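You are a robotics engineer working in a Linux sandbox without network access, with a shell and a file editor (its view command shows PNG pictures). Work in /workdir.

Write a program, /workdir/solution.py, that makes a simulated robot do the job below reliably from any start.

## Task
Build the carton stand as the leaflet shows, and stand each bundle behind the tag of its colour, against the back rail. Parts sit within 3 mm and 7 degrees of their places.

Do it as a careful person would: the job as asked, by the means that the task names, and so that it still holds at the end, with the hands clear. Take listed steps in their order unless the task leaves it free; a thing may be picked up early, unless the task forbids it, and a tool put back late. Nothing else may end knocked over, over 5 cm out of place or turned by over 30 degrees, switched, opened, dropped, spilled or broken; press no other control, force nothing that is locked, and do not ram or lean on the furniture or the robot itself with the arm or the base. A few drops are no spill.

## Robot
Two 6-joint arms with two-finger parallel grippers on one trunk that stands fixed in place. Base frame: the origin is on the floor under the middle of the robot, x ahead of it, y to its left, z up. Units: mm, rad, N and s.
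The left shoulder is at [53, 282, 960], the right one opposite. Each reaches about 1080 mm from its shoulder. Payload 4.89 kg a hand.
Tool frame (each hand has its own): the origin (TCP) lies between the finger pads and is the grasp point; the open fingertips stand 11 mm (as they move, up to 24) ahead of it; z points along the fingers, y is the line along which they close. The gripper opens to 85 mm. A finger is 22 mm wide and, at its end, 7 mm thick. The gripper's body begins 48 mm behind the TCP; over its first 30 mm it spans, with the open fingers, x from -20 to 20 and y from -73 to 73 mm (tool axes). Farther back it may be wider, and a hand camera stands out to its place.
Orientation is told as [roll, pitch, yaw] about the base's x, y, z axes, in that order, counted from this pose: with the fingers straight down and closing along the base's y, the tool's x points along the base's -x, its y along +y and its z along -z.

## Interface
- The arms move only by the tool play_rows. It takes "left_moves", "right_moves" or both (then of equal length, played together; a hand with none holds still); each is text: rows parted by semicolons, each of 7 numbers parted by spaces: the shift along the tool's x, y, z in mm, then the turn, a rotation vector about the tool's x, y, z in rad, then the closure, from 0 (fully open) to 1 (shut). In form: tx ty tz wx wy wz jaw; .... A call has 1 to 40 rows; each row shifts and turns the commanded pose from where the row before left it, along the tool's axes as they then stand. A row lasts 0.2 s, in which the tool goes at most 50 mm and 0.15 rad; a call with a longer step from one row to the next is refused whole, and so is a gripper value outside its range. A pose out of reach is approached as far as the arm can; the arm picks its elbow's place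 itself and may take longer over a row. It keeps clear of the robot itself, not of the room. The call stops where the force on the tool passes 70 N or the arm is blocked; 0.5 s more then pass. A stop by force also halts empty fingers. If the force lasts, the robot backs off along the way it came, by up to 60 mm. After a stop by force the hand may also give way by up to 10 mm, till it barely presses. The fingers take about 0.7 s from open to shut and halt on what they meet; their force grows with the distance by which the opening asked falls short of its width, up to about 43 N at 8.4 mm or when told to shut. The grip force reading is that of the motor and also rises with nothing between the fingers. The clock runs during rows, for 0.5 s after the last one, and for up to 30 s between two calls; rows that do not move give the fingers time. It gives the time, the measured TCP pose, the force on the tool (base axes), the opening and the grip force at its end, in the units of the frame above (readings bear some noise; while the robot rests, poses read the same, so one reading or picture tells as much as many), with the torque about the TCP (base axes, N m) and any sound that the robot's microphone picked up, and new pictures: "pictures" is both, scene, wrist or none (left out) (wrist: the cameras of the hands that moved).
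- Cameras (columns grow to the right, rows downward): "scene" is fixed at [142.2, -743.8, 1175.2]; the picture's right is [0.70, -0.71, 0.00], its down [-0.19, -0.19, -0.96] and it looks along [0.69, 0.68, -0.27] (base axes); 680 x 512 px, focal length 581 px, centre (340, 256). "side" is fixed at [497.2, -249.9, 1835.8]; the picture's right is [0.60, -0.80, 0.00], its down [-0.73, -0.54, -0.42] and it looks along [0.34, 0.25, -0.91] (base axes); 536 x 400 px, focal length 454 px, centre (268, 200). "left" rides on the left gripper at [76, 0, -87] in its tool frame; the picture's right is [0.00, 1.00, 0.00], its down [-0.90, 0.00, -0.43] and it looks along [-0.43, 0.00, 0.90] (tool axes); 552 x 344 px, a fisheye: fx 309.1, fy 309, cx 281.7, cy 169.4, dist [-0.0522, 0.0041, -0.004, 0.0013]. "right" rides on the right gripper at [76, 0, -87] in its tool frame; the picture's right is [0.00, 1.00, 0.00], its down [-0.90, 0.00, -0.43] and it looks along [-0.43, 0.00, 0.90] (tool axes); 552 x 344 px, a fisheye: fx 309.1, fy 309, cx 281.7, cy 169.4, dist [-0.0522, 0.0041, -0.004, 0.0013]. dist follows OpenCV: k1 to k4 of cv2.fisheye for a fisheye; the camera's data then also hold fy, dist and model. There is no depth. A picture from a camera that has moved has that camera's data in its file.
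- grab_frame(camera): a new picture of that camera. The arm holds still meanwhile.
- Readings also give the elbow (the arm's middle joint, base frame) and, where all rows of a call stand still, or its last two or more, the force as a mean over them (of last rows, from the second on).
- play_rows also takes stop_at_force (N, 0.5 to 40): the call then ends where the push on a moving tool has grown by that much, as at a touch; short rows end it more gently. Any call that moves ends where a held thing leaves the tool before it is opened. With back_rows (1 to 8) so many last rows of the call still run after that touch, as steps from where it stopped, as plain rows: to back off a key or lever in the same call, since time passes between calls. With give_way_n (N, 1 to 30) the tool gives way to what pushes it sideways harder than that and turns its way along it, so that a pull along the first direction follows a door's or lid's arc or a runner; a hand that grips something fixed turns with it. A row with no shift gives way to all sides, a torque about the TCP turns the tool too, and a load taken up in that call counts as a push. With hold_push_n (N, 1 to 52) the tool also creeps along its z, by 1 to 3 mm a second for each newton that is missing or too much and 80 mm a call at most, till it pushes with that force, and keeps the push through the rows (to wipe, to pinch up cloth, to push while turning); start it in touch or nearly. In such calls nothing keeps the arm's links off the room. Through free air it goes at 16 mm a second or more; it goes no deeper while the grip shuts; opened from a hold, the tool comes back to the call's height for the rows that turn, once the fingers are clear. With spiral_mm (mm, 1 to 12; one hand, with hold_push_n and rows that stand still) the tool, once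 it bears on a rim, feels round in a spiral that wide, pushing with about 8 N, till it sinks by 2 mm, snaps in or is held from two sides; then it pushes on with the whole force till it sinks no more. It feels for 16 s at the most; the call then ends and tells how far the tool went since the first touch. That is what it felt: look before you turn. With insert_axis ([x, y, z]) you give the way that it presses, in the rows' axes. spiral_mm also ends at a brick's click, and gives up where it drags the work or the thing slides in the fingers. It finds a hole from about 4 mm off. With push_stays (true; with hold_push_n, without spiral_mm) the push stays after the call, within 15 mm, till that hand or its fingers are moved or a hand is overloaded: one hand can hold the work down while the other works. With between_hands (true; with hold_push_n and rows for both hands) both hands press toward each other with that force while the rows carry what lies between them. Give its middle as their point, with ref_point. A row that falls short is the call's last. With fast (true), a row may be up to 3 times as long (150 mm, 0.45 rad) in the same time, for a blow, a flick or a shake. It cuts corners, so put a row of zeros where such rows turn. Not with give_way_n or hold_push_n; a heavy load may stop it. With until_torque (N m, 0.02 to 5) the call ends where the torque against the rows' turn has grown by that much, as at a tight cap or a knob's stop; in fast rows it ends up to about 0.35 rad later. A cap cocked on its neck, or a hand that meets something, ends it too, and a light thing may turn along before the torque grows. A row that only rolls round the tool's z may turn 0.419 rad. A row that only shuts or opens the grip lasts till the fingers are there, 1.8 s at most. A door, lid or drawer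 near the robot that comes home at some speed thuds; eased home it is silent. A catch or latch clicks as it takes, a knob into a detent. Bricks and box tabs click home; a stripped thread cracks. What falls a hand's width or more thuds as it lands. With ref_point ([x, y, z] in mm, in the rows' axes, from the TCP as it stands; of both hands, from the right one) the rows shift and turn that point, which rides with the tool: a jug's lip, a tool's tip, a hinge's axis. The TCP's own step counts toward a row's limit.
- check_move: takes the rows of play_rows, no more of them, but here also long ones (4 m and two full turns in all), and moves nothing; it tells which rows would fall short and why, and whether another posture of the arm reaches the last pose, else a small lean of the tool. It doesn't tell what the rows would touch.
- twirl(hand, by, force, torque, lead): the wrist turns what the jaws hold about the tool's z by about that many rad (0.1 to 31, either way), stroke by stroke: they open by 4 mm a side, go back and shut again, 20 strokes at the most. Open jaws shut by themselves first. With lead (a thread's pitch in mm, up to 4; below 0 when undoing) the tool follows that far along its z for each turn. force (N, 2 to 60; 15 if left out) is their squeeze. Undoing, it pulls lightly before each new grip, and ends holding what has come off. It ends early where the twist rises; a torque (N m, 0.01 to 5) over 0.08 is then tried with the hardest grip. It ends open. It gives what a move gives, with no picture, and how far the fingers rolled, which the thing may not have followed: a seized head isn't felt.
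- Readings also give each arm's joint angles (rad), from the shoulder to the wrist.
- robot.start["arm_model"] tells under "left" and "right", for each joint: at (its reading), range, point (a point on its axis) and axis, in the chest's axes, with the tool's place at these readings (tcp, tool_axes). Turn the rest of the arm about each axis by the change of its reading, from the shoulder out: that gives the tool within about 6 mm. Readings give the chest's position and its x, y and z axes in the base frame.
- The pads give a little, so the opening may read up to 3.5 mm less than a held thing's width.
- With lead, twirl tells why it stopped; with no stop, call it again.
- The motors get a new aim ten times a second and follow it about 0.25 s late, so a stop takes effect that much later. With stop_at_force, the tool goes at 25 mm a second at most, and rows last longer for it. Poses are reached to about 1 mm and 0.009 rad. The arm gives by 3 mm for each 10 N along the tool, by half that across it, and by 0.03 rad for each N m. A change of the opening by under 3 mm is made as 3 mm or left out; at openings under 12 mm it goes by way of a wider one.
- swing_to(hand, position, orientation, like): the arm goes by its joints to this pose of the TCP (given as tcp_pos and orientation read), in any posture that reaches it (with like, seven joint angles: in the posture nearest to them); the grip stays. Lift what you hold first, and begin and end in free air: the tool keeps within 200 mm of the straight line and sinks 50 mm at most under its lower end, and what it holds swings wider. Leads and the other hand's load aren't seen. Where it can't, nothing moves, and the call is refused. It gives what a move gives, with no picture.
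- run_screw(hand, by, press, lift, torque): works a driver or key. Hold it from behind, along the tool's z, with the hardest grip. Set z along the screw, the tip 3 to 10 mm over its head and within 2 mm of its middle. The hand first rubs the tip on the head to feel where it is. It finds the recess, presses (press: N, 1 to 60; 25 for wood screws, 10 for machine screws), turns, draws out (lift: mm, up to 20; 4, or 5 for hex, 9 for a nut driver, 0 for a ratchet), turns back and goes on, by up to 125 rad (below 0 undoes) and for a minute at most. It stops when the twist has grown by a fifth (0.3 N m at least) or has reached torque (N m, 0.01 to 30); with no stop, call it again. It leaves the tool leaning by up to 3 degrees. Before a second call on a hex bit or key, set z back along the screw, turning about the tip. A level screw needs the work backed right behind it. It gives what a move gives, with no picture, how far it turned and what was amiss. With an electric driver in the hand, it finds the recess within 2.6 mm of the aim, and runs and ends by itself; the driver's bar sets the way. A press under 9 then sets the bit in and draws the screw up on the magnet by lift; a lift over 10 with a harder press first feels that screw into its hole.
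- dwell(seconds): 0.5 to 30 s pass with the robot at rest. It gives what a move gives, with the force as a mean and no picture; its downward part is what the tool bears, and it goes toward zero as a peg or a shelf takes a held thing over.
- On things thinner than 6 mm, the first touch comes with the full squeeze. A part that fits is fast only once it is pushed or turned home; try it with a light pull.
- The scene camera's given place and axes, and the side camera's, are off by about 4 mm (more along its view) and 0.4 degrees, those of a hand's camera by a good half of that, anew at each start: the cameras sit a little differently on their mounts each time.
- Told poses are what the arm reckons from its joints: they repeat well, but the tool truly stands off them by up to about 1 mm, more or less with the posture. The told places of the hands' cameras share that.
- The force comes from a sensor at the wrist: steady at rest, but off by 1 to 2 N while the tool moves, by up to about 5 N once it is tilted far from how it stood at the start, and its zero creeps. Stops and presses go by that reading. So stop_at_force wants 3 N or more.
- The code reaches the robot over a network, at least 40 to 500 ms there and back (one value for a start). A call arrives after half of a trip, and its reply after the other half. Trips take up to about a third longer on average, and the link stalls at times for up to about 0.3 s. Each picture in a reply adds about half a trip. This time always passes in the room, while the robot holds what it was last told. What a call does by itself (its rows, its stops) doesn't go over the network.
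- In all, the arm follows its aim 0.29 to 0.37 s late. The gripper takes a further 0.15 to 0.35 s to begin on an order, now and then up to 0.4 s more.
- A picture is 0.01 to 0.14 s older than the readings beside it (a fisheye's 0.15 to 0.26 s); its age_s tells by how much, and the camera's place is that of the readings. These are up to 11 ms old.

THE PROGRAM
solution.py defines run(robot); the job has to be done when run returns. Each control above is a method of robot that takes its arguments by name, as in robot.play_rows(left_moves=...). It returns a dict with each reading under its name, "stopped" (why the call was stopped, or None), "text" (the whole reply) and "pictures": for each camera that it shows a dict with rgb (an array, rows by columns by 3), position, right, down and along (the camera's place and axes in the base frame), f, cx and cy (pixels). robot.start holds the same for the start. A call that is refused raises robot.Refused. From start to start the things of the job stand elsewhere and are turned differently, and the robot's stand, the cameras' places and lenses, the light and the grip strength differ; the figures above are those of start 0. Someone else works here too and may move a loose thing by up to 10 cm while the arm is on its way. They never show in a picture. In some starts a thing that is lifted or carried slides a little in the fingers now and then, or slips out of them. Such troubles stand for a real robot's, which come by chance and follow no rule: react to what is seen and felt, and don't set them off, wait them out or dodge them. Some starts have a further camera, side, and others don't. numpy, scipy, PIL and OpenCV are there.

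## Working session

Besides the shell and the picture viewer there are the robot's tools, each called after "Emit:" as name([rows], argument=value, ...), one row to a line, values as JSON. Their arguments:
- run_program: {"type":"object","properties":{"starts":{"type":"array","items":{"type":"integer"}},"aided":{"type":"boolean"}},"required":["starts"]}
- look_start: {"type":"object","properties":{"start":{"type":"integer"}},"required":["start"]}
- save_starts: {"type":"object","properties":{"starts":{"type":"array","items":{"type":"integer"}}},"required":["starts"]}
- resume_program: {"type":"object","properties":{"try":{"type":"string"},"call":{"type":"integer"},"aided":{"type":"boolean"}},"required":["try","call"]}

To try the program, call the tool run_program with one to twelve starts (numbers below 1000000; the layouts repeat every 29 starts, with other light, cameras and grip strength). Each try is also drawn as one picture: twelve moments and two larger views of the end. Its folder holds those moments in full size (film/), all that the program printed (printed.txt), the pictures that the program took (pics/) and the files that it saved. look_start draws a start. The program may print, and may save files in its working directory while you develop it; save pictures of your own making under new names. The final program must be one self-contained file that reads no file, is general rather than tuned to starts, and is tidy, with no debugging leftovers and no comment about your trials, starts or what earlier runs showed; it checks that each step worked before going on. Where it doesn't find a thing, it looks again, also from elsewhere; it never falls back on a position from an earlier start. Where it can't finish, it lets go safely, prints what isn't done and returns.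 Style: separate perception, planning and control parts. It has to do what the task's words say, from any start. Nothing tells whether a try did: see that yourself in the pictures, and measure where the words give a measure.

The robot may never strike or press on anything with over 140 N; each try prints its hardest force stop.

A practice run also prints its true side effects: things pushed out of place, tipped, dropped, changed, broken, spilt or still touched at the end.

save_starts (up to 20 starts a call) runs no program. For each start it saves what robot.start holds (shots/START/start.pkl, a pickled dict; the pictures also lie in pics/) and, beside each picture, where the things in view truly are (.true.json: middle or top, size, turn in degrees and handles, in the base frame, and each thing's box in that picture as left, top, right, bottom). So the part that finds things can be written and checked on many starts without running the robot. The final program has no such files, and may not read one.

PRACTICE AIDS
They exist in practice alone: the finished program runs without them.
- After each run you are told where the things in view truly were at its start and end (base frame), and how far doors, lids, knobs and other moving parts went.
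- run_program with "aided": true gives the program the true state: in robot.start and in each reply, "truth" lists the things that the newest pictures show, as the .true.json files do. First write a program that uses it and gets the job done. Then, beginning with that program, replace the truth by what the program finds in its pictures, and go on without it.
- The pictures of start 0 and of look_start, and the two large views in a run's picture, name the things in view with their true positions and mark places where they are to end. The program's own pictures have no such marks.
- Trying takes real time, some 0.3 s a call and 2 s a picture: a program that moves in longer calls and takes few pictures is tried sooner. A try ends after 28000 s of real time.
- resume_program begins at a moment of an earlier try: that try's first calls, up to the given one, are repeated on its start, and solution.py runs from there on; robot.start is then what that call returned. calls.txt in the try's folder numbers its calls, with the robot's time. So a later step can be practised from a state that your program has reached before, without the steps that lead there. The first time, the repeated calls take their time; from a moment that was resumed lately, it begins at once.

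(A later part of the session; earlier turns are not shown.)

```bash
cd /workdir; cat src/e_planning.py
```

```text
# ======================================================================================
# Planning
# ======================================================================================

REACH = 814.0  # the longest stretch that the arm is sent to
CLEAR, SNUG = 10.0, 1.5  # the room kept while travelling, and the least room on a straight way in or out
SLIDE, SAG = 4.0, 22.0  # by so much a load may have slid in the fingers unseen: to any side, and farther down
HANDS_APART, LINKS_APART = 12.0, 32.0  # the least room between the two grippers, and round the other arm's links
PAD_HALF, PAD_THICKNESS = 11.0, 7.5  # a grip's point lies in the middle of the pads' last 22 mm
SKIM = 1.7  # the room between the fingertips and the level of a part's underside
SIGHT = turn(-13 * DEG * Y) @ Z  # the middle of what the camera sees past the fingers, in tool axes


def in_reach(hand, tool, spare=0.0):
    stand = posture(hand, tool)
    return 330 < stand.stretch < REACH - spare and stand.bend > 0.5 + spare / 100 and abs(stand.roll) < 3.0 - spare / 50


class Space:
    """The room that one arm has among the things that it must not touch, and beside the other arm."""

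    def __init__(self, hand, *solids, other_arm=Boxes()):
        self.hand, self.solids, self.other_arm = hand, Boxes.joined(solids), other_arm

    def rooms(self, tool, gap, load=Boxes()):
        if not in_reach(self.hand, tool):
            return np.full(2, -np.inf)
        body = Boxes.joined([body_boxes(self.hand, tool, gap), load.at(tool)])
        return np.array([body.distance_to(self.solids), body.distance_to(self.other_arm)])

    def room(self, tool, gap, load=Boxes()):
        return self.rooms(tool, gap, load).min()


def berth(hand, tool, gap, margin):
    """The room that the other arm leaves round this one."""
    return Boxes.joined([gripper_boxes(round(gap)).at(tool).grown(margin), arm_boxes(hand, tool).grown(LINKS_APART)])


def space_of(scene, arm):
    """The arm's space as things stand now."""
    other = scene.other(arm)
    return Space(arm.hand, scene.solids(without=[arm.held]), scene.fence, other_arm=berth(other.hand, other.tool, other.gap, CLEAR))


# ---- Paths ---------------------------------------------------------------------------

def rest_pose(scene, hand):
    return pose((440, SHOULDERS[hand][1], scene.level + TALLEST + 120), FINGERS_DOWN)


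def raised(hand, tool, height, axes=(1, 1, 0)):
    """The pose lifted to this height, and drawn in along these axes as far as the arm's reach asks."""
    tool = shifted(tool, max(0, height - tool[2, 3]) * Z)
    inward = unit((SHOULDERS[hand] - tool[:3, 3]) * axes)
    drawn = (shifted(tool, distance * inward) for distance in range(0, 200, 4))
    return next((at for at in drawn if posture(hand, at).stretch < REACH - 3), tool)


def unwound(hand, a, b):
    """Poses after a, up to b, between which the last joint keeps within its range."""
    first, last = posture(hand, a).roll, posture(hand, b).roll
    if max(abs(last - first), gap_between(a, b)[1]) < 2.6:
        return [b]
    middle = pose((a[:3, 3] + b[:3, 3]) / 2, frame(a[:3, 1], a[:3, 2] + b[:3, 2]))
    return [middle @ pose(rotation=turn(((first + last) / 2 - posture(hand, middle).roll) * Z)), b]


def passable(space, corners, gap, load, clear=CLEAR - 1, sag=0.0):
    """Whether the straight ways between the poses keep clear, also if the load sags; close to an end they may be as tight."""
    ends = [(tool[:3, 3], np.maximum(space.rooms(tool, gap, load), (-6, -40)) - 1) for tool in (corners[0], corners[-1])]
    samples = [(a, b, share) for a, b in zip(corners, corners[1:])
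               for share in np.linspace(0, 1, int(max(np.divide(gap_between(a, b), (10, 0.06)))) + 2)[1:]]
    for a, b, share in itertools.chain(*(samples[first::6] for first in (0, 3, 1, 4, 2, 5))):
        tool = between(a, b, share)
        needed = np.min([rooms + 0.1 * np.linalg.norm(tool[:3, 3] - end) for end, rooms in ends], 0)
        if (space.rooms(tool, gap, load) < np.minimum(needed, clear)).any():
            return False
        lowered = min(sag, *(np.linalg.norm(tool[:2, 3] - end[:2]) for end, _ in ends))
        if lowered > CLEAR / 2 and load.at(shifted(tool, -lowered * Z)).distance_to(space.solids) < 0:
            return False
    return True


def leading_through(hand, corners):
    return [corners[0]] + [tool for a, b in zip(corners, corners[1:]) for tool in unwound(hand, a, b)]


def plain_route(space, start, goal, gap, load):
    """The straight way, or the lowest clear way up, across and down, with less room if need be; or None."""
    ways = [[]]
    for rise, axes in itertools.product(range(20, 240, 15), ((1, 0, 0), (1, 1, 0), (0, 1, 0))):
        way = [raised(space.hand, end, min(start[2, 3], goal[2, 3]) + rise, axes) for end in (start, goal)]
        ways += [way] if not np.array_equal(way, ways[-1]) else []
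    rooms = [(CLEAR - 1, sag) for sag in ((SAG, SAG * 2 / 3, 0) if len(load.centres) else (0,))] + [(CLEAR / 2, 0)]
    for room, way in itertools.product(rooms, ways):
        corners = leading_through(space.hand, [start, *way, goal])
        if passable(space, corners, gap, load, *room):
            return corners
    return None


def winding_route(space, start, goal, gap, load):
    """Grows clear ways from both ends, mostly upward and toward the robot, until two meet; a load stays over the bench."""
    chance, front = np.random.default_rng(0), min(start[0, 3], goal[0, 3]) - 70 if len(load.centres) else 0
    trees = [[start]], [[goal]]
    for attempt in range(500):
        own, other = trees[attempt % 2], trees[1 - attempt % 2]
        way = own[chance.integers(len(own))]
        step = nudged(way[-1], chance.normal((-30, 0, 25, 0, 0, 0), (45, 45, 30, 0.12, 0.12, 0.2)) * chance.uniform(0.3, 1.5))
        if step[0, 3] < front or space.room(step, gap, load) < CLEAR or not passable(space, [way[-1], step], gap, load):
            continue
        own.append(way + [step])
        nearest = min(other, key=lambda way: np.linalg.norm((way[-1] - step)[:3, 3]))
        link = leading_through(space.hand, [step, nearest[-1]])
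        if passable(space, link, gap, load):
            corners = way + link + nearest[-2::-1]
            return corners[::-1] if attempt % 2 else corners
    return None


def in_the_way(scene, arm, tools):
    """Whether the other arm stands too close to any of these poses of the arm's tool."""
    return any(space_of(scene, arm).rooms(tool, FULL_GAP)[1] < CLEAR for tool in tools)


def route(scene, arm, goals, finder):
    """The corners of a clear way to the first of the goals that the finder gets to, or None."""
    space, load = space_of(scene, arm), arm.load().grown(SLIDE)
    for goal in goals:
        corners = space.room(goal, arm.gap, load) > 0 and finder(space, arm.tool, goal, arm.gap, load)
        if corners:
            return corners[1:]
    return None


def way_out(space, tool, direction, gap, least, load=None):
    """The tightest spot on the straight way out from the pose, and the pose at which all comes free."""
    tightest = np.inf
    for distance in range(0, 200, 10):
        at = shifted(tool, distance * direction)
        room = space.room(at, gap)
        tightest = min(tightest, room)
        if tightest < least:
            break
        if (distance >= 50 and room >= CLEAR) if load is None else space.room(at, gap, load) >= CLEAR:
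            return tightest, at
    return -np.inf, None


# ---- Grips ---------------------------------------------------------------------------

# The fingers come along down, close along axis and may reach as far as ahead past the point.
Site = namedtuple("Site", "point axis down width ahead cost")
GRIP_DEPTHS = {"tag": {9: 0}, "rail": {7: 0, -1: 8, -7: 20}, "bundle": {13: 0, 7: 1.5}}  # of the pads' middle, and their costs


def hoop_sites():
    """On the bar, best in its middle and from above, or else on a leg; square to the wire, which turns flat to the pads."""
    spots = [((x, 0, HOOP_BAR), X, -Z, (x / 15) ** 2) for x in (0, 15, -15)]
    spots += [((side * HOOP_HALF_SPAN, 0, z), Z, -side * X, 5 + abs(z - 56) / 16) for side in (1, -1) for z in (20, 40, 56)]
    for (point, wire, down, cost), quarter in itertools.product(spots, (-1, 0, 1)):
        rolling = turn(quarter * np.pi / 2 * wire)
        yield Site(np.array(point), rolling @ Y, rolling @ down, 6.0, np.inf, cost)
        if quarter:
            yield Site(np.array(point), rolling @ Y, rolling @ down, 6.0, WIRE_RADIUS - SKIM, cost + 4)


def block_sites(shape):
    """Across each side that is narrow enough, from each face; best across the narrowest, in the middle."""
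    half = shape.boxes.halves[0]
    for (closing, coming, along), side in itertools.product(itertools.permutations(range(3)), (1, -1)):
        axis, down, aside, width = np.eye(3)[closing], side * np.eye(3)[coming], np.eye(3)[along], 2 * half[closing]
        steps = int(max(half[along] - PAD_HALF, 0) / 13)
        for step, (depth, cost) in itertools.product(range(-steps, steps + 1), GRIP_DEPTHS[shape.kind].items()):
            depth = min(depth, half[coming])
            cost += (step / (2 if shape.kind == "bundle" else 4)) ** 2 + 3 * (half[closing] > half.min())
            if width < FULL_GAP - 20:
                yield Site(shape.middle + 13 * step * aside - (half[coming] - depth) * down, axis, down, width,
                           2 * half[coming] - depth - SKIM, cost + 3 * (down[2] > -1))


@lru_cache(maxsize=None)
def grips(shape):
    """Each site with the fingers at each slant, and the camera on either side of them."""
    found = []
    for site, slant in itertools.product(hoop_sites() if shape.wires else block_sites(shape), np.arange(-60, 61, 10) * DEG):
        pointing, skims = turn(slant * site.axis) @ site.down, site.ahead < 3
        too_deep = max(0, PAD_HALF * (np.cos(slant) + abs(np.sin(slant))) - site.ahead)
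        position = site.point - (fingertip(site.width) - PAD_HALF) * pointing - too_deep * site.down
        found += [Grip(inverse(pose(position, frame(side * site.axis, pointing))), site.width,
                       pose(site.point, frame(site.axis, site.down)), skims, site.cost + 8 * skims * abs(slant))
                  for side in (1, -1)]
    return found


def tool_for(grip, where):
    """The tool's pose when it has this grip on a part at this pose."""
    return where @ inverse(grip.in_hand)


# ---- Moving one part -----------------------------------------------------------------

# free is where the opened gripper is clear of the part, lifted where the held part is clear of all else.
Access = namedtuple("Access", "room opening free lifted")
Pick = namedtuple("Pick", "cost part hand grip access place")
Put = namedtuple("Put", "cost part hand grip access place drop_off")
Pass = namedtuple("Pass", "cost part hand grip access meeting release")
# hand takes the tilted part; the other hand comes from above, meets it at touch and raises it along arc.
Tip = namedtuple("Tip", "cost part hand grip access place above touch arc tilted")

EASY = 10.0  # the cost of a plan that is not worth bettering
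TIP_INSET, TIP_TILT = 7.0, 38 * DEG  # from a bundle's edge to the finger that tips it; the tilt up to which its foot holds
TIP_GIVE = 2.08e-6  # the arm's give under a tipped bundle, which grows with its face's area and with its height
SLANTED_WAYS = [unit(np.array([np.cos(heading), np.sin(heading), rise]))
                for rise in (1.0, 0.25) for heading in np.arange(8) * np.pi / 4]


def approach(space, body, tool, width, least):
    """The roomiest opening and straight way with which the empty gripper gets round the body, or None."""
    beside, best = Space(space.hand, space.solids, body, other_arm=space.other_arm), None
    for margin, direction in itertools.product((9, 5.5, 3.5, 2.5), (-tool[:3, 2], Z)):
        if best is None or margin > best.room + 0.3:
            room, free = way_out(beside, tool, direction, width + 2 * margin, least)
            if free is not None and (best is None or room > best.room):
                best = Access(room, width + 2 * margin, free, tool)
    return best


def leaning_drop_offs(part, place):
    """Where the rail or a tag may be let go, each with a cost, if no arm can hold it upright in its place.

    It leans, entered only as far as its play allows; let go, it slides home.
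    """
    axes = {"rail": (Y,), "tag": (X, Y)}.get(part.kind, ())
    for lean, side, axis in itertools.product((4, 6, 8, 10, 12, 14), (1, -1), axes):
        entered = min(8.0, 0.8 / np.tan(lean * DEG)) * Z
        leaning = pose(entered / 2, turn(side * lean * DEG * axis)) @ pose(-entered / 2)
        yield shifted(place, ENTRY_DEPTH[part.kind] * Z - entered) @ leaning, lean


def resting_poses(scene, part, lying):
    """Poses in which the part could be laid down on the base or the board, the same side up as in this one; roomiest first."""
    shape, base, rated = part.shape, scene.base, []
    lying = pose(rotation=resting(shape, lying, 0)[:3, :3]) @ pose(-shape.middle)
    round_base = Boxes.joined([scene.solids(without=[part, base]), base.boxes().only(slice(1, None))])
    round_board = scene.solids(without=[part])
    for x, y, heading in itertools.product(*(np.arange(*ends, 20) for ends in scene.spread.T), np.arange(0, 360, 30) * DEG):
        where = pose((x, y, 0), turn(heading * Z)) @ lying
        corners = shape.boxes.at(where).corners().reshape(-1, 3)
        if (np.clip(corners[:, :2], *scene.spread) == corners[:, :2]).all():
            on_base = abs(apply(inverse(base.pose), corners)[:, :2]).max() < BASE_HALF
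            where[2, 3] += scene.level + on_base * BASE_THICKNESS - corners[:, 2].min()
            room = shape.boxes.at(where).distance_to(round_base if on_base else round_board, enough=70)
            rated += [(np.hypot(x - base.pose[0, 3], y) / 10 + 30 * (not on_base) - room, where)] if room > CLEAR else []
    return [where for _, where in sorted(rated, key=lambda pair: pair[0])]


def tipping_arcs(part):
    """The ways to raise one side of a bundle that lies flat, too wide for the jaws: a cost, the tool's poses and the bundle's.

    A corner of the shut fingers presses on it close to a long edge and rolls it up over the edge beneath.
    """
    _, thickness, height = 2 * part.shape.boxes.halves[0]
    up = part.pose[:3, 1] * np.sign(part.pose[2, 1])
    for side, slant, lean in itertools.product((1, -1), (24, 0, -20), (0, 20, -20, 40, -40)):
        outward, corner = side * part.pose[:3, 2], np.array([-PAD_HALF, PAD_THICKNESS * np.sign(lean), fingertip(0)])
        edge = pose(part.middle() + (height * outward - thickness * up) / 2, frame(np.cross(up, outward), up))
        first, tools, bodies = -np.arcsin(outward[2]), [], []
        level = edge @ pose(rotation=turn(-first * Y))
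        for tilt in np.linspace(first, TIP_TILT, 7):
            rolled = level @ pose(rotation=turn(tilt * Y))
            rotation = level[:3, :3] @ turn(min(tilt, slant * DEG) * Y) @ turn(lean * DEG * X) @ np.diag([1, -1, -1])
< truncated lines 274-321 >
...re, ways=(Z,), leaving=False):
        """How the gripper gets to and from the part at this pose, empty and holding it, or None.

        Empty fingers that are only leaving may brush what stands beside them.
        """
        space, tool, boxes = self.spaces[hand], tool_for(grip, where), self.part.shape.boxes
        least = -SNUG if self.holder and hand == self.holder.hand else -0.5 if grip.skims else SNUG
        for way in ways if space.room(tool, grip.width) >= least else ():
            room, lifted = way_out(space, tool, way, grip.width, least, boxes.at(grip.in_hand).grown(SLIDE))
            if lifted is not None and not self.snags(boxes.at(where), (lifted - tool)[:3, 3]):
                empty = approach(space, boxes.at(where), tool, grip.width, min(least, 0) if leaving else least)
                return empty and empty._replace(room=min(room, empty.room), lifted=lifted)
        return None

    def pick(self, cost, hand, grip, place):
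        sunk = self.part.seat is not None or holder_at(self.scene, self.part, self.part.pose)
        access = self.access(hand, grip, self.part.pose, [Z] if sunk else [Z, *SLANTED_WAYS])
        return access and Pick(cost + 12 / max(access.room, 1), self.part, hand, grip, access, place)

    def put(self, cost, hand, grip, place, drop_off):
        where = self.scene.base.pose @ drop_off
        if self.part.shape.boxes.at(where).distance_to(self.neighbours) < -2.5:
            return None
        access = self.access(hand, grip, where, leaving=True)
        return access and Put(cost + 12 / max(access.room, 1), self.part, hand, grip, access, place, drop_off)

    def direct(self, drop_offs):
        """The best Pick, or Put for a part in hand, by which one hand takes it to a (place, drop-off, cost); or None."""
        base, options, plans = self.scene.base.pose, [], []
        holds = [(0, self.holder.hand, self.holder.grip)] if self.holder else self.holds(self.part.pose)
        for place, drop_off, extra in drop_offs:
            extra += gap_between(self.part.pose, base @ place)[1]
            options += [(cost + extra + self.strain(hand, tool_for(grip, base @ drop_off)), hand, grip, place, drop_off)
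                        for cost, hand, grip in holds]
        for cost, hand, grip, place, drop_off in sorted(options, key=lambda option: option[0]):
            if cost == np.inf or len(plans) >= 12 or any(cost + 2.5 > plan.cost for plan in plans):
                break
            if self.holder or self.spaces[hand].room(tool_for(grip, self.part.pose), grip.width) > -SNUG:
                plan = self.put(cost, hand, grip, place, drop_off)
                plan = self.pick(plan.cost, hand, grip, place) if plan and not self.holder else plan
                plans += [plan] if plan else []
        return min(plans, key=lambda plan: plan.cost, default=None)

    def to_first_place(self):
        return self.direct(self.upright[:2])

    def to_other_place(self):
        return self.direct(self.upright[2:])

    def leaning(self):
        return self.direct(self.aslant)

    @cached_property
    def givers(self):
        """The best Picks of each hand, whatever may follow; for a part in hand, the grip as it is."""
        if self.holder:
            return [Pick(0, self.part, self.holder.hand, self.holder.grip, None, None)]
        holds = self.holds(self.part.pose)
        return sorted((pick for hand in HANDS for pick in itertools.islice(
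            filter(None, (self.pick(*hold, self.places[0]) for hold in holds if hold[1] == hand)), 50)), key=lambda pick: pick.cost)

    @cached_property
    def takers(self):
        """The best Puts of each hand, each with another grip, however the part may get into that grip."""
        puts = {hand: {} for hand in HANDS}
        for drop_offs in (self.upright, self.aslant):
            options = [(cost + extra, hand, grip, place, drop_off) for place, drop_off, extra in drop_offs
                       for cost, hand, grip in self.holds(self.scene.base.pose @ drop_off)]
            for cost, hand, grip, place, drop_off in sorted(options, key=lambda option: option[0]):
                if len(puts[hand]) < 40 and id(grip) not in puts[hand]:
                    put = self.put(cost, hand, grip, place, drop_off)
                    puts[hand].update({id(grip): put} if put else {})
            if any(puts.values()):
                break
        return [put for own in puts.values() for put in own.values()]

    def meeting(self, giver, taker):
        """The Pass between the hands and grips of these two plans, low over the base's near side; or None."""
        scene, boxes, pair = self.scene, self.part.shape.boxes, (giver, taker)
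        tools = [inverse(each.grip.in_hand) for each in pair]
        grippers = [gripper_boxes(round(each.grip.width + 11)).at(tool) for each, tool in zip(pair, tools)]
        if tools[0][:3, 2] @ tools[1][:3, 2] < -0.55 or grippers[0].distance_to(grippers[1]) < HANDS_APART + SNUG:
            return None
        leftward = np.subtract(*(apply(tool, -WRIST_TO_TCP * Z) for tool in tools)) * (1 if giver.hand == "left" else -1)
        level = FINGERS_DOWN @ frame(leftward, tools[0][:3, 2] + tools[1][:3, 2]).T
        options = []
        for back, height, yaw, pitch in itertools.product((50, 95, 140), (110, 160, 230), (0, 25, -25), (0, 20)):
            spot = (scene.base.pose[0, 3] - back, scene.base.pose[1, 3] / 2, scene.level + height)
            where = pose(spot, turn(yaw * DEG * Z) @ turn(-pitch * DEG * Y) @ level) @ pose(-self.part.shape.middle)
            strain = sum(self.strain(each.hand, where @ tool) for each, tool in zip(pair, tools))
            options.append(((back + height) / 40 + strain, where))
        for cost, where in sorted(options, key=lambda option: option[0]):
            load = boxes.at(giver.grip.in_hand)
            if cost == np.inf or self.spaces[giver.hand].room(where @ tools[0], giver.grip.width, load) < 2 * CLEAR:
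                continue
            ways = []
            for each, other in (pair, pair[::-1]):
                beside = berth(other.hand, tool_for(other.grip, where), other.grip.width, HANDS_APART / 2)
                space = Space(each.hand, self.spaces[each.hand].solids, other_arm=beside)
                ways.append(approach(space, boxes.at(where), tool_for(each.grip, where), each.grip.width, 5))
            if all(ways):
                return Pass(cost, self.part, taker.hand, taker.grip, ways[1], where, ways[0])
        return None

    def by_both_hands(self):
        """The Pick, or the Pass for a part in hand, by which it gets to a place through both hands; or None."""
        pairs = [(giver, taker) for giver in self.givers for taker in self.takers if giver.hand != taker.hand]
        for giver, taker in sorted(pairs, key=lambda pair: pair[0].cost + pair[1].cost):
            plan = self.meeting(giver, taker)
            if plan:
                return plan if self.holder else giver._replace(place=taker.place)
        return None

    def aside(self):
        """The Pick, or Put for a part in hand, by which it is laid down in the open, best where one hand can finish; or None."""
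        def gets_at(plan, where):
            return self.strain(plan.hand, tool_for(plan.grip, where)) < SHUNNED and self.access(plan.hand, plan.grip, where)

        plans = []
        for where in resting_poses(self.scene, self.part, self.part.picked_at if self.holder else self.part.pose)[:120]:
            giver, spot = next((giver for giver in self.givers if gets_at(giver, where)), None), inverse(self.scene.base.pose) @ where
            if giver:
                plans.append(self.put(0, giver.hand, giver.grip, spot, spot) if self.holder else giver)
                if any(gets_at(taker, where) for taker in self.takers):
                    return plans[-1]
        return plans[0] if plans else None

    def tipping(self):
        """The Tip by which one hand raises a bundle that lies flat and the other takes it; or None."""
        part, options = self.part, []
        if self.holder or part.kind != "bundle" or abs(part.pose[2, 1]) < 0.5:
            return None
        solids, boxes = self.scene.solids(without=[part]), part.shape.boxes
        for (cost, tools, bodies), hand in itertools.product(tipping_arcs(part), HANDS):
            cost += max(self.strain(hand, tool) for tool in tools)
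            if cost < np.inf and min(self.spaces[hand].room(tool, 0) for tool in tools) > SNUG:
                gaps = [boxes.at(body).distance_to(solids) for body in bodies]
                options += [(cost, hand, tools, bodies)] if min(gaps) > min(gaps[0], 0) - 2 else []
        for cost, hand, tools, bodies in sorted(options, key=lambda option: option[0]):
            above = way_out(Space(hand, self.spaces[hand].solids, boxes.at(part.pose)), tools[0], -tools[0][:3, 2], 0, -np.inf)[1]
            beside, tilted = berth(hand, tools[-1], 0, HANDS_APART / 2), bodies[-1]
            for extra, taker, grip in self.holds(tilted) if above is not None else ():
                space, tool = Space(taker, self.spaces[taker].solids, other_arm=beside), tool_for(grip, tilted)
                if taker != hand and space.room(tool, grip.width + 10) > 4:
                    access, alone = approach(space, boxes.at(tilted), tool, grip.width, 4), self.access(taker, grip, tilted)
                    if access and alone:
                        return Tip(cost + extra, part, taker, grip, access._replace(lifted=alone.lifted), self.places[0],
                                   above, tools[0], pressed(part, tools, bodies), tilted)
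        return None

    def back(self):
        """The Put that returns the part in hand to where it was taken from, or None."""
        origin = self.holder and inverse(self.scene.base.pose) @ self.part.picked_at
        return self.holder and self.direct([(origin, origin, 0)])


def free_places(scene, part):
    """The places left for the part: first the one that it was meant for, or else the farthest from it and the robot."""
    taken = [other.seat for other in scene.seated() if other.kind == part.kind and other is not part]
    places = [place for place in part.places if all(abs((place - seat)[1, 3]) > 20 for seat in taken)]
    if part.goal is None:
        return sorted(places, key=lambda place: -sum(gap_between(scene.base.pose @ place, end)[0] for end in (part.pose, pose())))
    return sorted(places, key=lambda place: round(abs((place - part.goal)[1, 3])))


def parts_due(scene):
    """The part in hand, or else the parts that the leaflet's next step still lacks."""
    held = [arm.held for arm in scene.arms.values() if arm.held]
    nearest_first = sorted(scene.hoops, key=lambda hoop: gap_between(hoop.pose, scene.base.pose)[0])
    for step in (held, nearest_first, [scene.rail], scene.tags, scene.bundles):
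        due = [part for part in step if not part.in_place()]
        if due:
            return due
    return []


def next_move(scene, due):
    """A move for one of these parts by the simplest means that there is, first for those that were handled; or None."""
    movers = [Mover(scene, part) for part in due]
    groups = [[mover] for mover in movers if mover.part.picked_at is not None]
    groups.append([mover for mover in movers if mover.part.picked_at is None])
    means = (Mover.to_first_place, Mover.to_other_place, Mover.leaning, Mover.by_both_hands, Mover.aside, Mover.tipping, Mover.back)
    for group, plan_for in itertools.product(groups, means):
        plans = []
        for plan in filter(None, map(plan_for, group)):
            plans.append(plan)
            if plan.cost < EASY:
                break
        if plans:
            return min(plans, key=lambda plan: plan.cost)
    return None


# ---- Viewpoints ----------------------------------------------------------------------

def viewpoints(hand, target, distances):
    turns = itertools.product(range(-180, 180, 30), range(-45, 61, 15), (-30, 0, 30))
    for (yaw, pitch, lean), distance in itertools.product(turns, distances):
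        rotation = turn(yaw * DEG * Z) @ turn(-pitch * DEG * Y) @ turn(lean * DEG * X) @ FINGERS_DOWN
        tool = pose(target - rotation @ (CAMERA_ON_TOOL[:3, 3] + distance * SIGHT), rotation)
        if tool[2, 2] < -0.45 and in_reach(hand, tool, spare=10):
            yield tool


def best_viewpoints(scene, space, arm, candidates, badness):
    """The few best of the tool's poses by their badness and the way there, best first."""
    def travel(tool):
        rolled = posture(arm.hand, tool).roll - posture(arm.hand, arm.tool).roll
        return np.linalg.norm((tool - arm.tool)[:3, 3]) / 400 + np.linalg.norm((tool - arm.tool)[:3, 2]) + abs(rolled) / 3

    rated = []
    for cost, tool in sorted(((travel(tool), tool) for tool in candidates), key=lambda pair: pair[0]):
        if len(rated) >= 8 and cost + 0.6 > min(total for total, _ in rated):
            break
        if space.room(tool, arm.gap) >= 2 * CLEAR:
            rated.append((cost + badness(tool) + scene.aversion(arm.hand, tool), tool))
    return [tool for _, tool in sorted(rated, key=lambda pair: pair[0])[:8]]


def knowledge(arm, tool, shape, where, blockers):
    """What a picture from this pose of the tool would tell of the shape's pose, as a normal matrix."""
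    hiding = Boxes.joined([blockers, body_boxes(arm.hand, tool, arm.gap, with_camera=False)])
    rows = lever(outline(arm.lens, tool @ CAMERA_ON_TOOL, shape, where, hiding), pose(where[:3, 3]))
    return rows.T @ rows


def doubt(normal, leeway):
    """How far off, in mm, a pose would be that is known this well."""
    variances = np.diag(np.linalg.inv(normal + np.diag(leeway ** -2.0)))
    return np.sqrt(variances @ [1, 1, 1, 40 ** 2, 40 ** 2, 40 ** 2])


def watching_poses(scene, watcher, part, passing):
    """Poses from which the free hand sees both the base and the part, best first.

    They leave the other hand room to go through the passing poses.
    """
    worker, base = scene.other(watcher), scene.base
    swept = [berth(worker.hand, tool, worker.gap, CLEAR) for tool in (worker.tool, *passing)]
    space = Space(watcher.hand, scene.solids(), scene.fence, *swept)
    before_part = Boxes.joined([scene.solids(without=[part]), worker.boxes()])
    before_base = Boxes.joined([scene.solids(without=[base]), worker.boxes()])
    own = knowledge(worker, worker.tool, part.shape, part.pose, scene.solids(without=[part]))

    def badness(tool):
        of_part = knowledge(watcher, tool, part.shape, part.pose, before_part)
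        of_base = knowledge(watcher, tool, base.shape, base.pose, before_base)
        return 4 * doubt(own + of_part, FREE) + doubt(of_part, FREE) + 4 * doubt(of_base, RESTING)

    target = apply(part.pose, part.shape.middle / 2)
    return best_viewpoints(scene, space, watcher, [watcher.tool, *viewpoints(watcher.hand, target, (200, 260, 330))], badness)
```

```bash
cd /workdir; sed -n 270,325p src/e_planning.py; cat dev/build.sh; ls dev
```

```text
        level = edge @ pose(rotation=turn(-first * Y))
        for tilt in np.linspace(first, TIP_TILT, 7):
            rolled = level @ pose(rotation=turn(tilt * Y))
            rotation = level[:3, :3] @ turn(min(tilt, slant * DEG) * Y) @ turn(lean * DEG * X) @ np.diag([1, -1, -1])
            tools.append(pose(apply(rolled, (-TIP_INSET, 0, thickness)) - rotation @ corner, rotation))
            bodies.append(rolled @ inverse(edge) @ part.pose)
        if -2 * DEG < first < TIP_TILT:
            yield abs(lean) * DEG, tools, bodies


def pressed(part, tools, bodies):
    """A tipping arc sunk by as much as the arm has to give: hard at first, gently once the bundle's foot might slip out."""
    length, _, height = 2 * part.shape.boxes.halves[0]
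    bearing = TIP_GIVE * length * height ** 2
    tilts = [np.arccos(min(1, abs(body[2, 1]))) for body in bodies]
    depths = np.interp(tilts, (12 * DEG, 30 * DEG, TIP_TILT), (4.5 + 1.5 * bearing, 1.5 + bearing, 0.8 + 0.8 * bearing))
    return [shifted(tool, -depth * Z) for tool, depth in zip(tools, depths)]


class Mover:
    """Plans the next move of one part, as things stand."""

    def __init__(self, scene, part):
        self.scene, self.part, self.holder, self.places = scene, part, scene.holder_of(part), free_places(scene, part)
        self.upright = [(place, place, n // 2 / 4) for n, place in enumerate(self.places)]
        self.aslant = [(place, *drop_off) for place in self.places for drop_off in leaning_drop_offs(part, place)]
        parked = [berth(hand, rest_pose(scene, hand), FULL_GAP, 2 * CLEAR) for hand in HANDS]
        self.spaces = {hand: Space(hand, scene.solids(without=[part]), scene.fence, other_arm=other)
                       for hand, other in zip(HANDS, parked[::-1])}
        self.neighbours = Boxes.joined(other.boxes() for other in scene.located() if other not in (part, scene.base))

    def strain(self, hand, tool):
        """A cost for how awkward a pose is for the arm."""
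        if tool[2, 2] > -0.35 or not in_reach(hand, tool, spare=0 if self.holder else 4):
            return np.inf
        stand = posture(hand, tool)
        return (4 * (1 + tool[2, 2]) + max(0, stand.stretch - 780) / 30 + (stand.roll / np.pi) ** 2
                + self.scene.aversion(hand, tool))

    def holds(self, where):
        """The (cost, hand, grip) that reach the part at this pose, cheapest first."""
        options = ((grip.cost + self.strain(hand, tool_for(grip, where)), hand, grip)
                   for grip in grips(self.part.shape) for hand in HANDS)
        return sorted((option for option in options if option[0] < np.inf), key=lambda option: option[0])

    def snags(self, body, shift):
        """Whether the part would catch on another as it is shifted."""
        gaps = [body.at(pose(share * shift)).distance_to(self.neighbours)
                for share in np.linspace(0, 1, int(np.linalg.norm(shift) / 3) + 2)]
        return min(gaps) < min(gaps[0], 0) - 2.5

    def access(self, hand, grip, where, ways=(Z,), leaving=False):
        """How the gripper gets to and from the part at this pose, empty and holding it, or None.

        Empty fingers that are only leaving may brush what stands beside them.
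        """
#!/bin/bash
# build.sh [final | drop KINDS]: concatenates src into solution.py (with dev hooks unless final)
cd /workdir; cat src/*.py > dev/main.py
if [ "$1" = final ]; then cp dev/main.py solution.py; else cat dev/main.py dev/hooks.py ${1:+dev/$1.py} | sed "s/%KINDS%/'$2'/" > solution.py; fi
python -m pyflakes dev/main.py 2>/dev/null; true
a.png
b.png
b1.txt
b2.txt
bench.py
build.sh
cam0.py
d1.txt
dbg1.py
dbg2.py
dbg3.py
drop.py
dry.py
f0.txt
f1.txt
f2.txt
fake.py
fallen.py
falls.py
fitshow.py
hooks.py
kin0.py
lib0.py
m0.pkl
main.py
mkresume.py
replay.py
run.sh
sheet.py
sil.py
sim2d.py
stock.py
sub.py
t1.py
t2.py
t3.py
t4.py
truths.py
util.py
x_pass.py
x_tip.py
x_tip2.py
```

```bash
cd /workdir/dev; ./build.sh drop none; ls ../runs/044_start99; ls ../runs/044_start99/pics | tail -20; ls ../runs/044_start99/film
```

```text
calls.txt
film
film.png
pics
printed.txt
solution.py
319_right.json
319_right.png
321_left.json
321_left.png
323_left.json
323_left.png
325_left.json
325_left.png
327_left.json
327_left.png
329_left.json
329_left.png
331_left.json
331_left.png
334_right.json
334_right.png
336_right.json
336_right.png
338_right.json
338_right.png
00_0s.png
01_37s.png
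02_68s.png
03_96s.png
04_131s.png
05_172s.png
06_236s.png
07_292s.png
08_368s.png
09_458s.png
10_577s.png
11_700s.png
```

Emit:
run_program(starts=[99,104])

```text
start 99: the program ran to its end; ended at 661 s after 295 calls; force stops 0; side effects: none; picture: runs/045_start99/film.png
truly, at the start (base frame, mm): stand base middle [853.0, -138.0, 778.0], turned -88.0 degrees; wire hoop middle [860.0, 223.0, 805.0], turned -88.0 degrees; wire hoop middle [862.0, 178.0, 805.0], turned -88.0 degrees; wire hoop middle [864.0, 133.0, 805.0], turned -88.0 degrees; wire hoop middle [865.0, 88.0, 805.0], turned -88.0 degrees; wire hoop middle [867.0, 43.0, 805.0], turned -88.0 degrees; back rail middle [688.0, -143.0, 772.0], turned -88.0 degrees; green size tag middle [735.0, 95.0, 787.0], turned -88.0 degrees; green-banded bundle middle [851.0, -379.0, 808.0], turned -88.0 degrees; blue size tag middle [730.0, 223.0, 787.0], turned -88.0 degrees; blue-banded bundle middle [855.0, -511.0, 813.0], turned -88.0 degrees; orange size tag middle [737.0, 31.0, 787.0], turned -88.0 degrees; orange-banded bundle middle [849.0, -313.0, 819.0], turned -88.0 degrees; red size tag middle [733.0, 159.0, 787.0], turned -88.0 degrees; red-banded bundle middle [853.0, -445.0, 826.0], turned -88.0 degrees; tag holder middle [734.0, 127.0, 767.0], turned -88.0 degrees
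truly, at the end (base frame, mm): stand base middle [853.0, -138.0, 778.0], turned -88.0 degrees; wire hoop middle [874.0, -33.0, 803.0], turned -88.0 degrees; wire hoop middle [875.0, -85.0, 803.0], turned -88.0 degrees; wire hoop middle [878.0, -137.0, 803.0], turned -88.0 degrees; wire hoop middle [880.0, -189.0, 803.0], turned -88.0 degrees; wire hoop middle [882.0, -241.0, 803.0], turned -88.0 degrees; back rail middle [965.0, -134.0, 794.0], turned -88.0 degrees; green size tag middle [744.0, -64.0, 785.0], turned -88.0 degrees; green-banded bundle middle [891.0, -59.0, 830.0], turned -88.0 degrees; blue size tag middle [746.0, -116.0, 785.0], turned -88.0 degrees; blue-banded bundle middle [883.0, -111.0, 835.0], turned -88.0 degrees; orange size tag middle [748.0, -167.0, 785.0], turned -88.0 degrees; orange-banded bundle middle [875.0, -163.0, 841.0], turned -88.0 degrees; red size tag middle [750.0, -220.0, 785.0], turned -88.0 degrees; red-banded bundle middle [867.0, -215.0, 848.0], turned -88.0 degrees
[124] PICK back rail     right cost 19.0 site [  0. -39.  29.] w18 tilt 40 roll   80 str 527 room 8.5 open 36 at [ 690. -190.  798.] cpu 1.4
[130] PUT  back rail     right cost  7.9 site [  0. -39.  29.] w18 tilt 40 roll   83 str 808 room 2.1 open 23 lean 0 cpu 0.0
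[269] REPLAN blue bundle
The stand is built, and each bundle stands behind its tag against the back rail.
[295] END cpu 39 clock 661

start 104: the program ran to its end; ended at 605 s after 292 calls; force stops 0; side effects: none; picture: runs/045_start104/film.png
truly, at the start (base frame, mm): stand base middle [885.0, -20.0, 778.0], turned -90.0 degrees; wire hoop middle [905.0, 340.0, 805.0], turned -90.0 degrees; wire hoop middle [905.0, 295.0, 805.0], turned -90.0 degrees; wire hoop middle [905.0, 250.0, 805.0], turned -90.0 degrees; wire hoop middle [905.0, 205.0, 805.0], turned -90.0 degrees; wire hoop middle [905.0, 160.0, 805.0], turned -90.0 degrees; back rail middle [720.0, -20.0, 772.0], turned -90.0 degrees; green size tag middle [775.0, 217.0, 787.0], turned -90.0 degrees; green-banded bundle middle [875.0, -261.0, 808.0], turned -90.0 degrees; blue size tag middle [775.0, 345.0, 787.0], turned -90.0 degrees; blue-banded bundle middle [875.0, -393.0, 813.0], turned -90.0 degrees; orange size tag middle [775.0, 153.0, 787.0], turned -90.0 degrees; orange-banded bundle middle [875.0, -195.0, 819.0], turned -90.0 degrees; red size tag middle [775.0, 281.0, 787.0], turned -90.0 degrees; red-banded bundle middle [875.0, -327.0, 826.0], turned -90.0 degrees; tag holder middle [775.0, 249.0, 767.0], turned -90.0 degrees
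truly, at the end (base frame, mm): stand base middle [885.0, -20.0, 778.0], turned -90.0 degrees; wire hoop middle [911.0, 84.0, 803.0], turned -90.0 degrees; wire hoop middle [910.0, 32.0, 803.0], turned -90.0 degrees; wire hoop middle [910.0, -20.0, 803.0], turned -90.0 degrees; wire hoop middle [910.0, -70.0, 803.0], turned -90.0 degrees; wire hoop middle [909.0, -124.0, 803.0], turned -90.0 degrees; back rail middle [998.0, -20.0, 794.0], turned -90.0 degrees; green size tag middle [780.0, 57.0, 785.0], turned -90.0 degrees; green-banded bundle middle [926.0, 58.0, 830.0], turned -90.0 degrees; blue size tag middle [780.0, 5.0, 785.0], turned -90.0 degrees; blue-banded bundle middle [916.0, 6.0, 835.0], turned -90.0 degrees; orange size tag middle [779.0, -46.0, 785.0], turned -90.0 degrees; orange-banded bundle middle [906.0, -46.0, 841.0], turned -90.0 degrees; red size tag middle [780.0, -98.0, 785.0], turned -90.0 degrees; red-banded bundle middle [896.0, -97.0, 848.0], turned -90.0 degrees
[ 78] REPLAN hoop 2
[249] REPLAN green bundle
The stand is built, and each bundle stands behind its tag against the back rail.
[292] END cpu 38 clock 605
```

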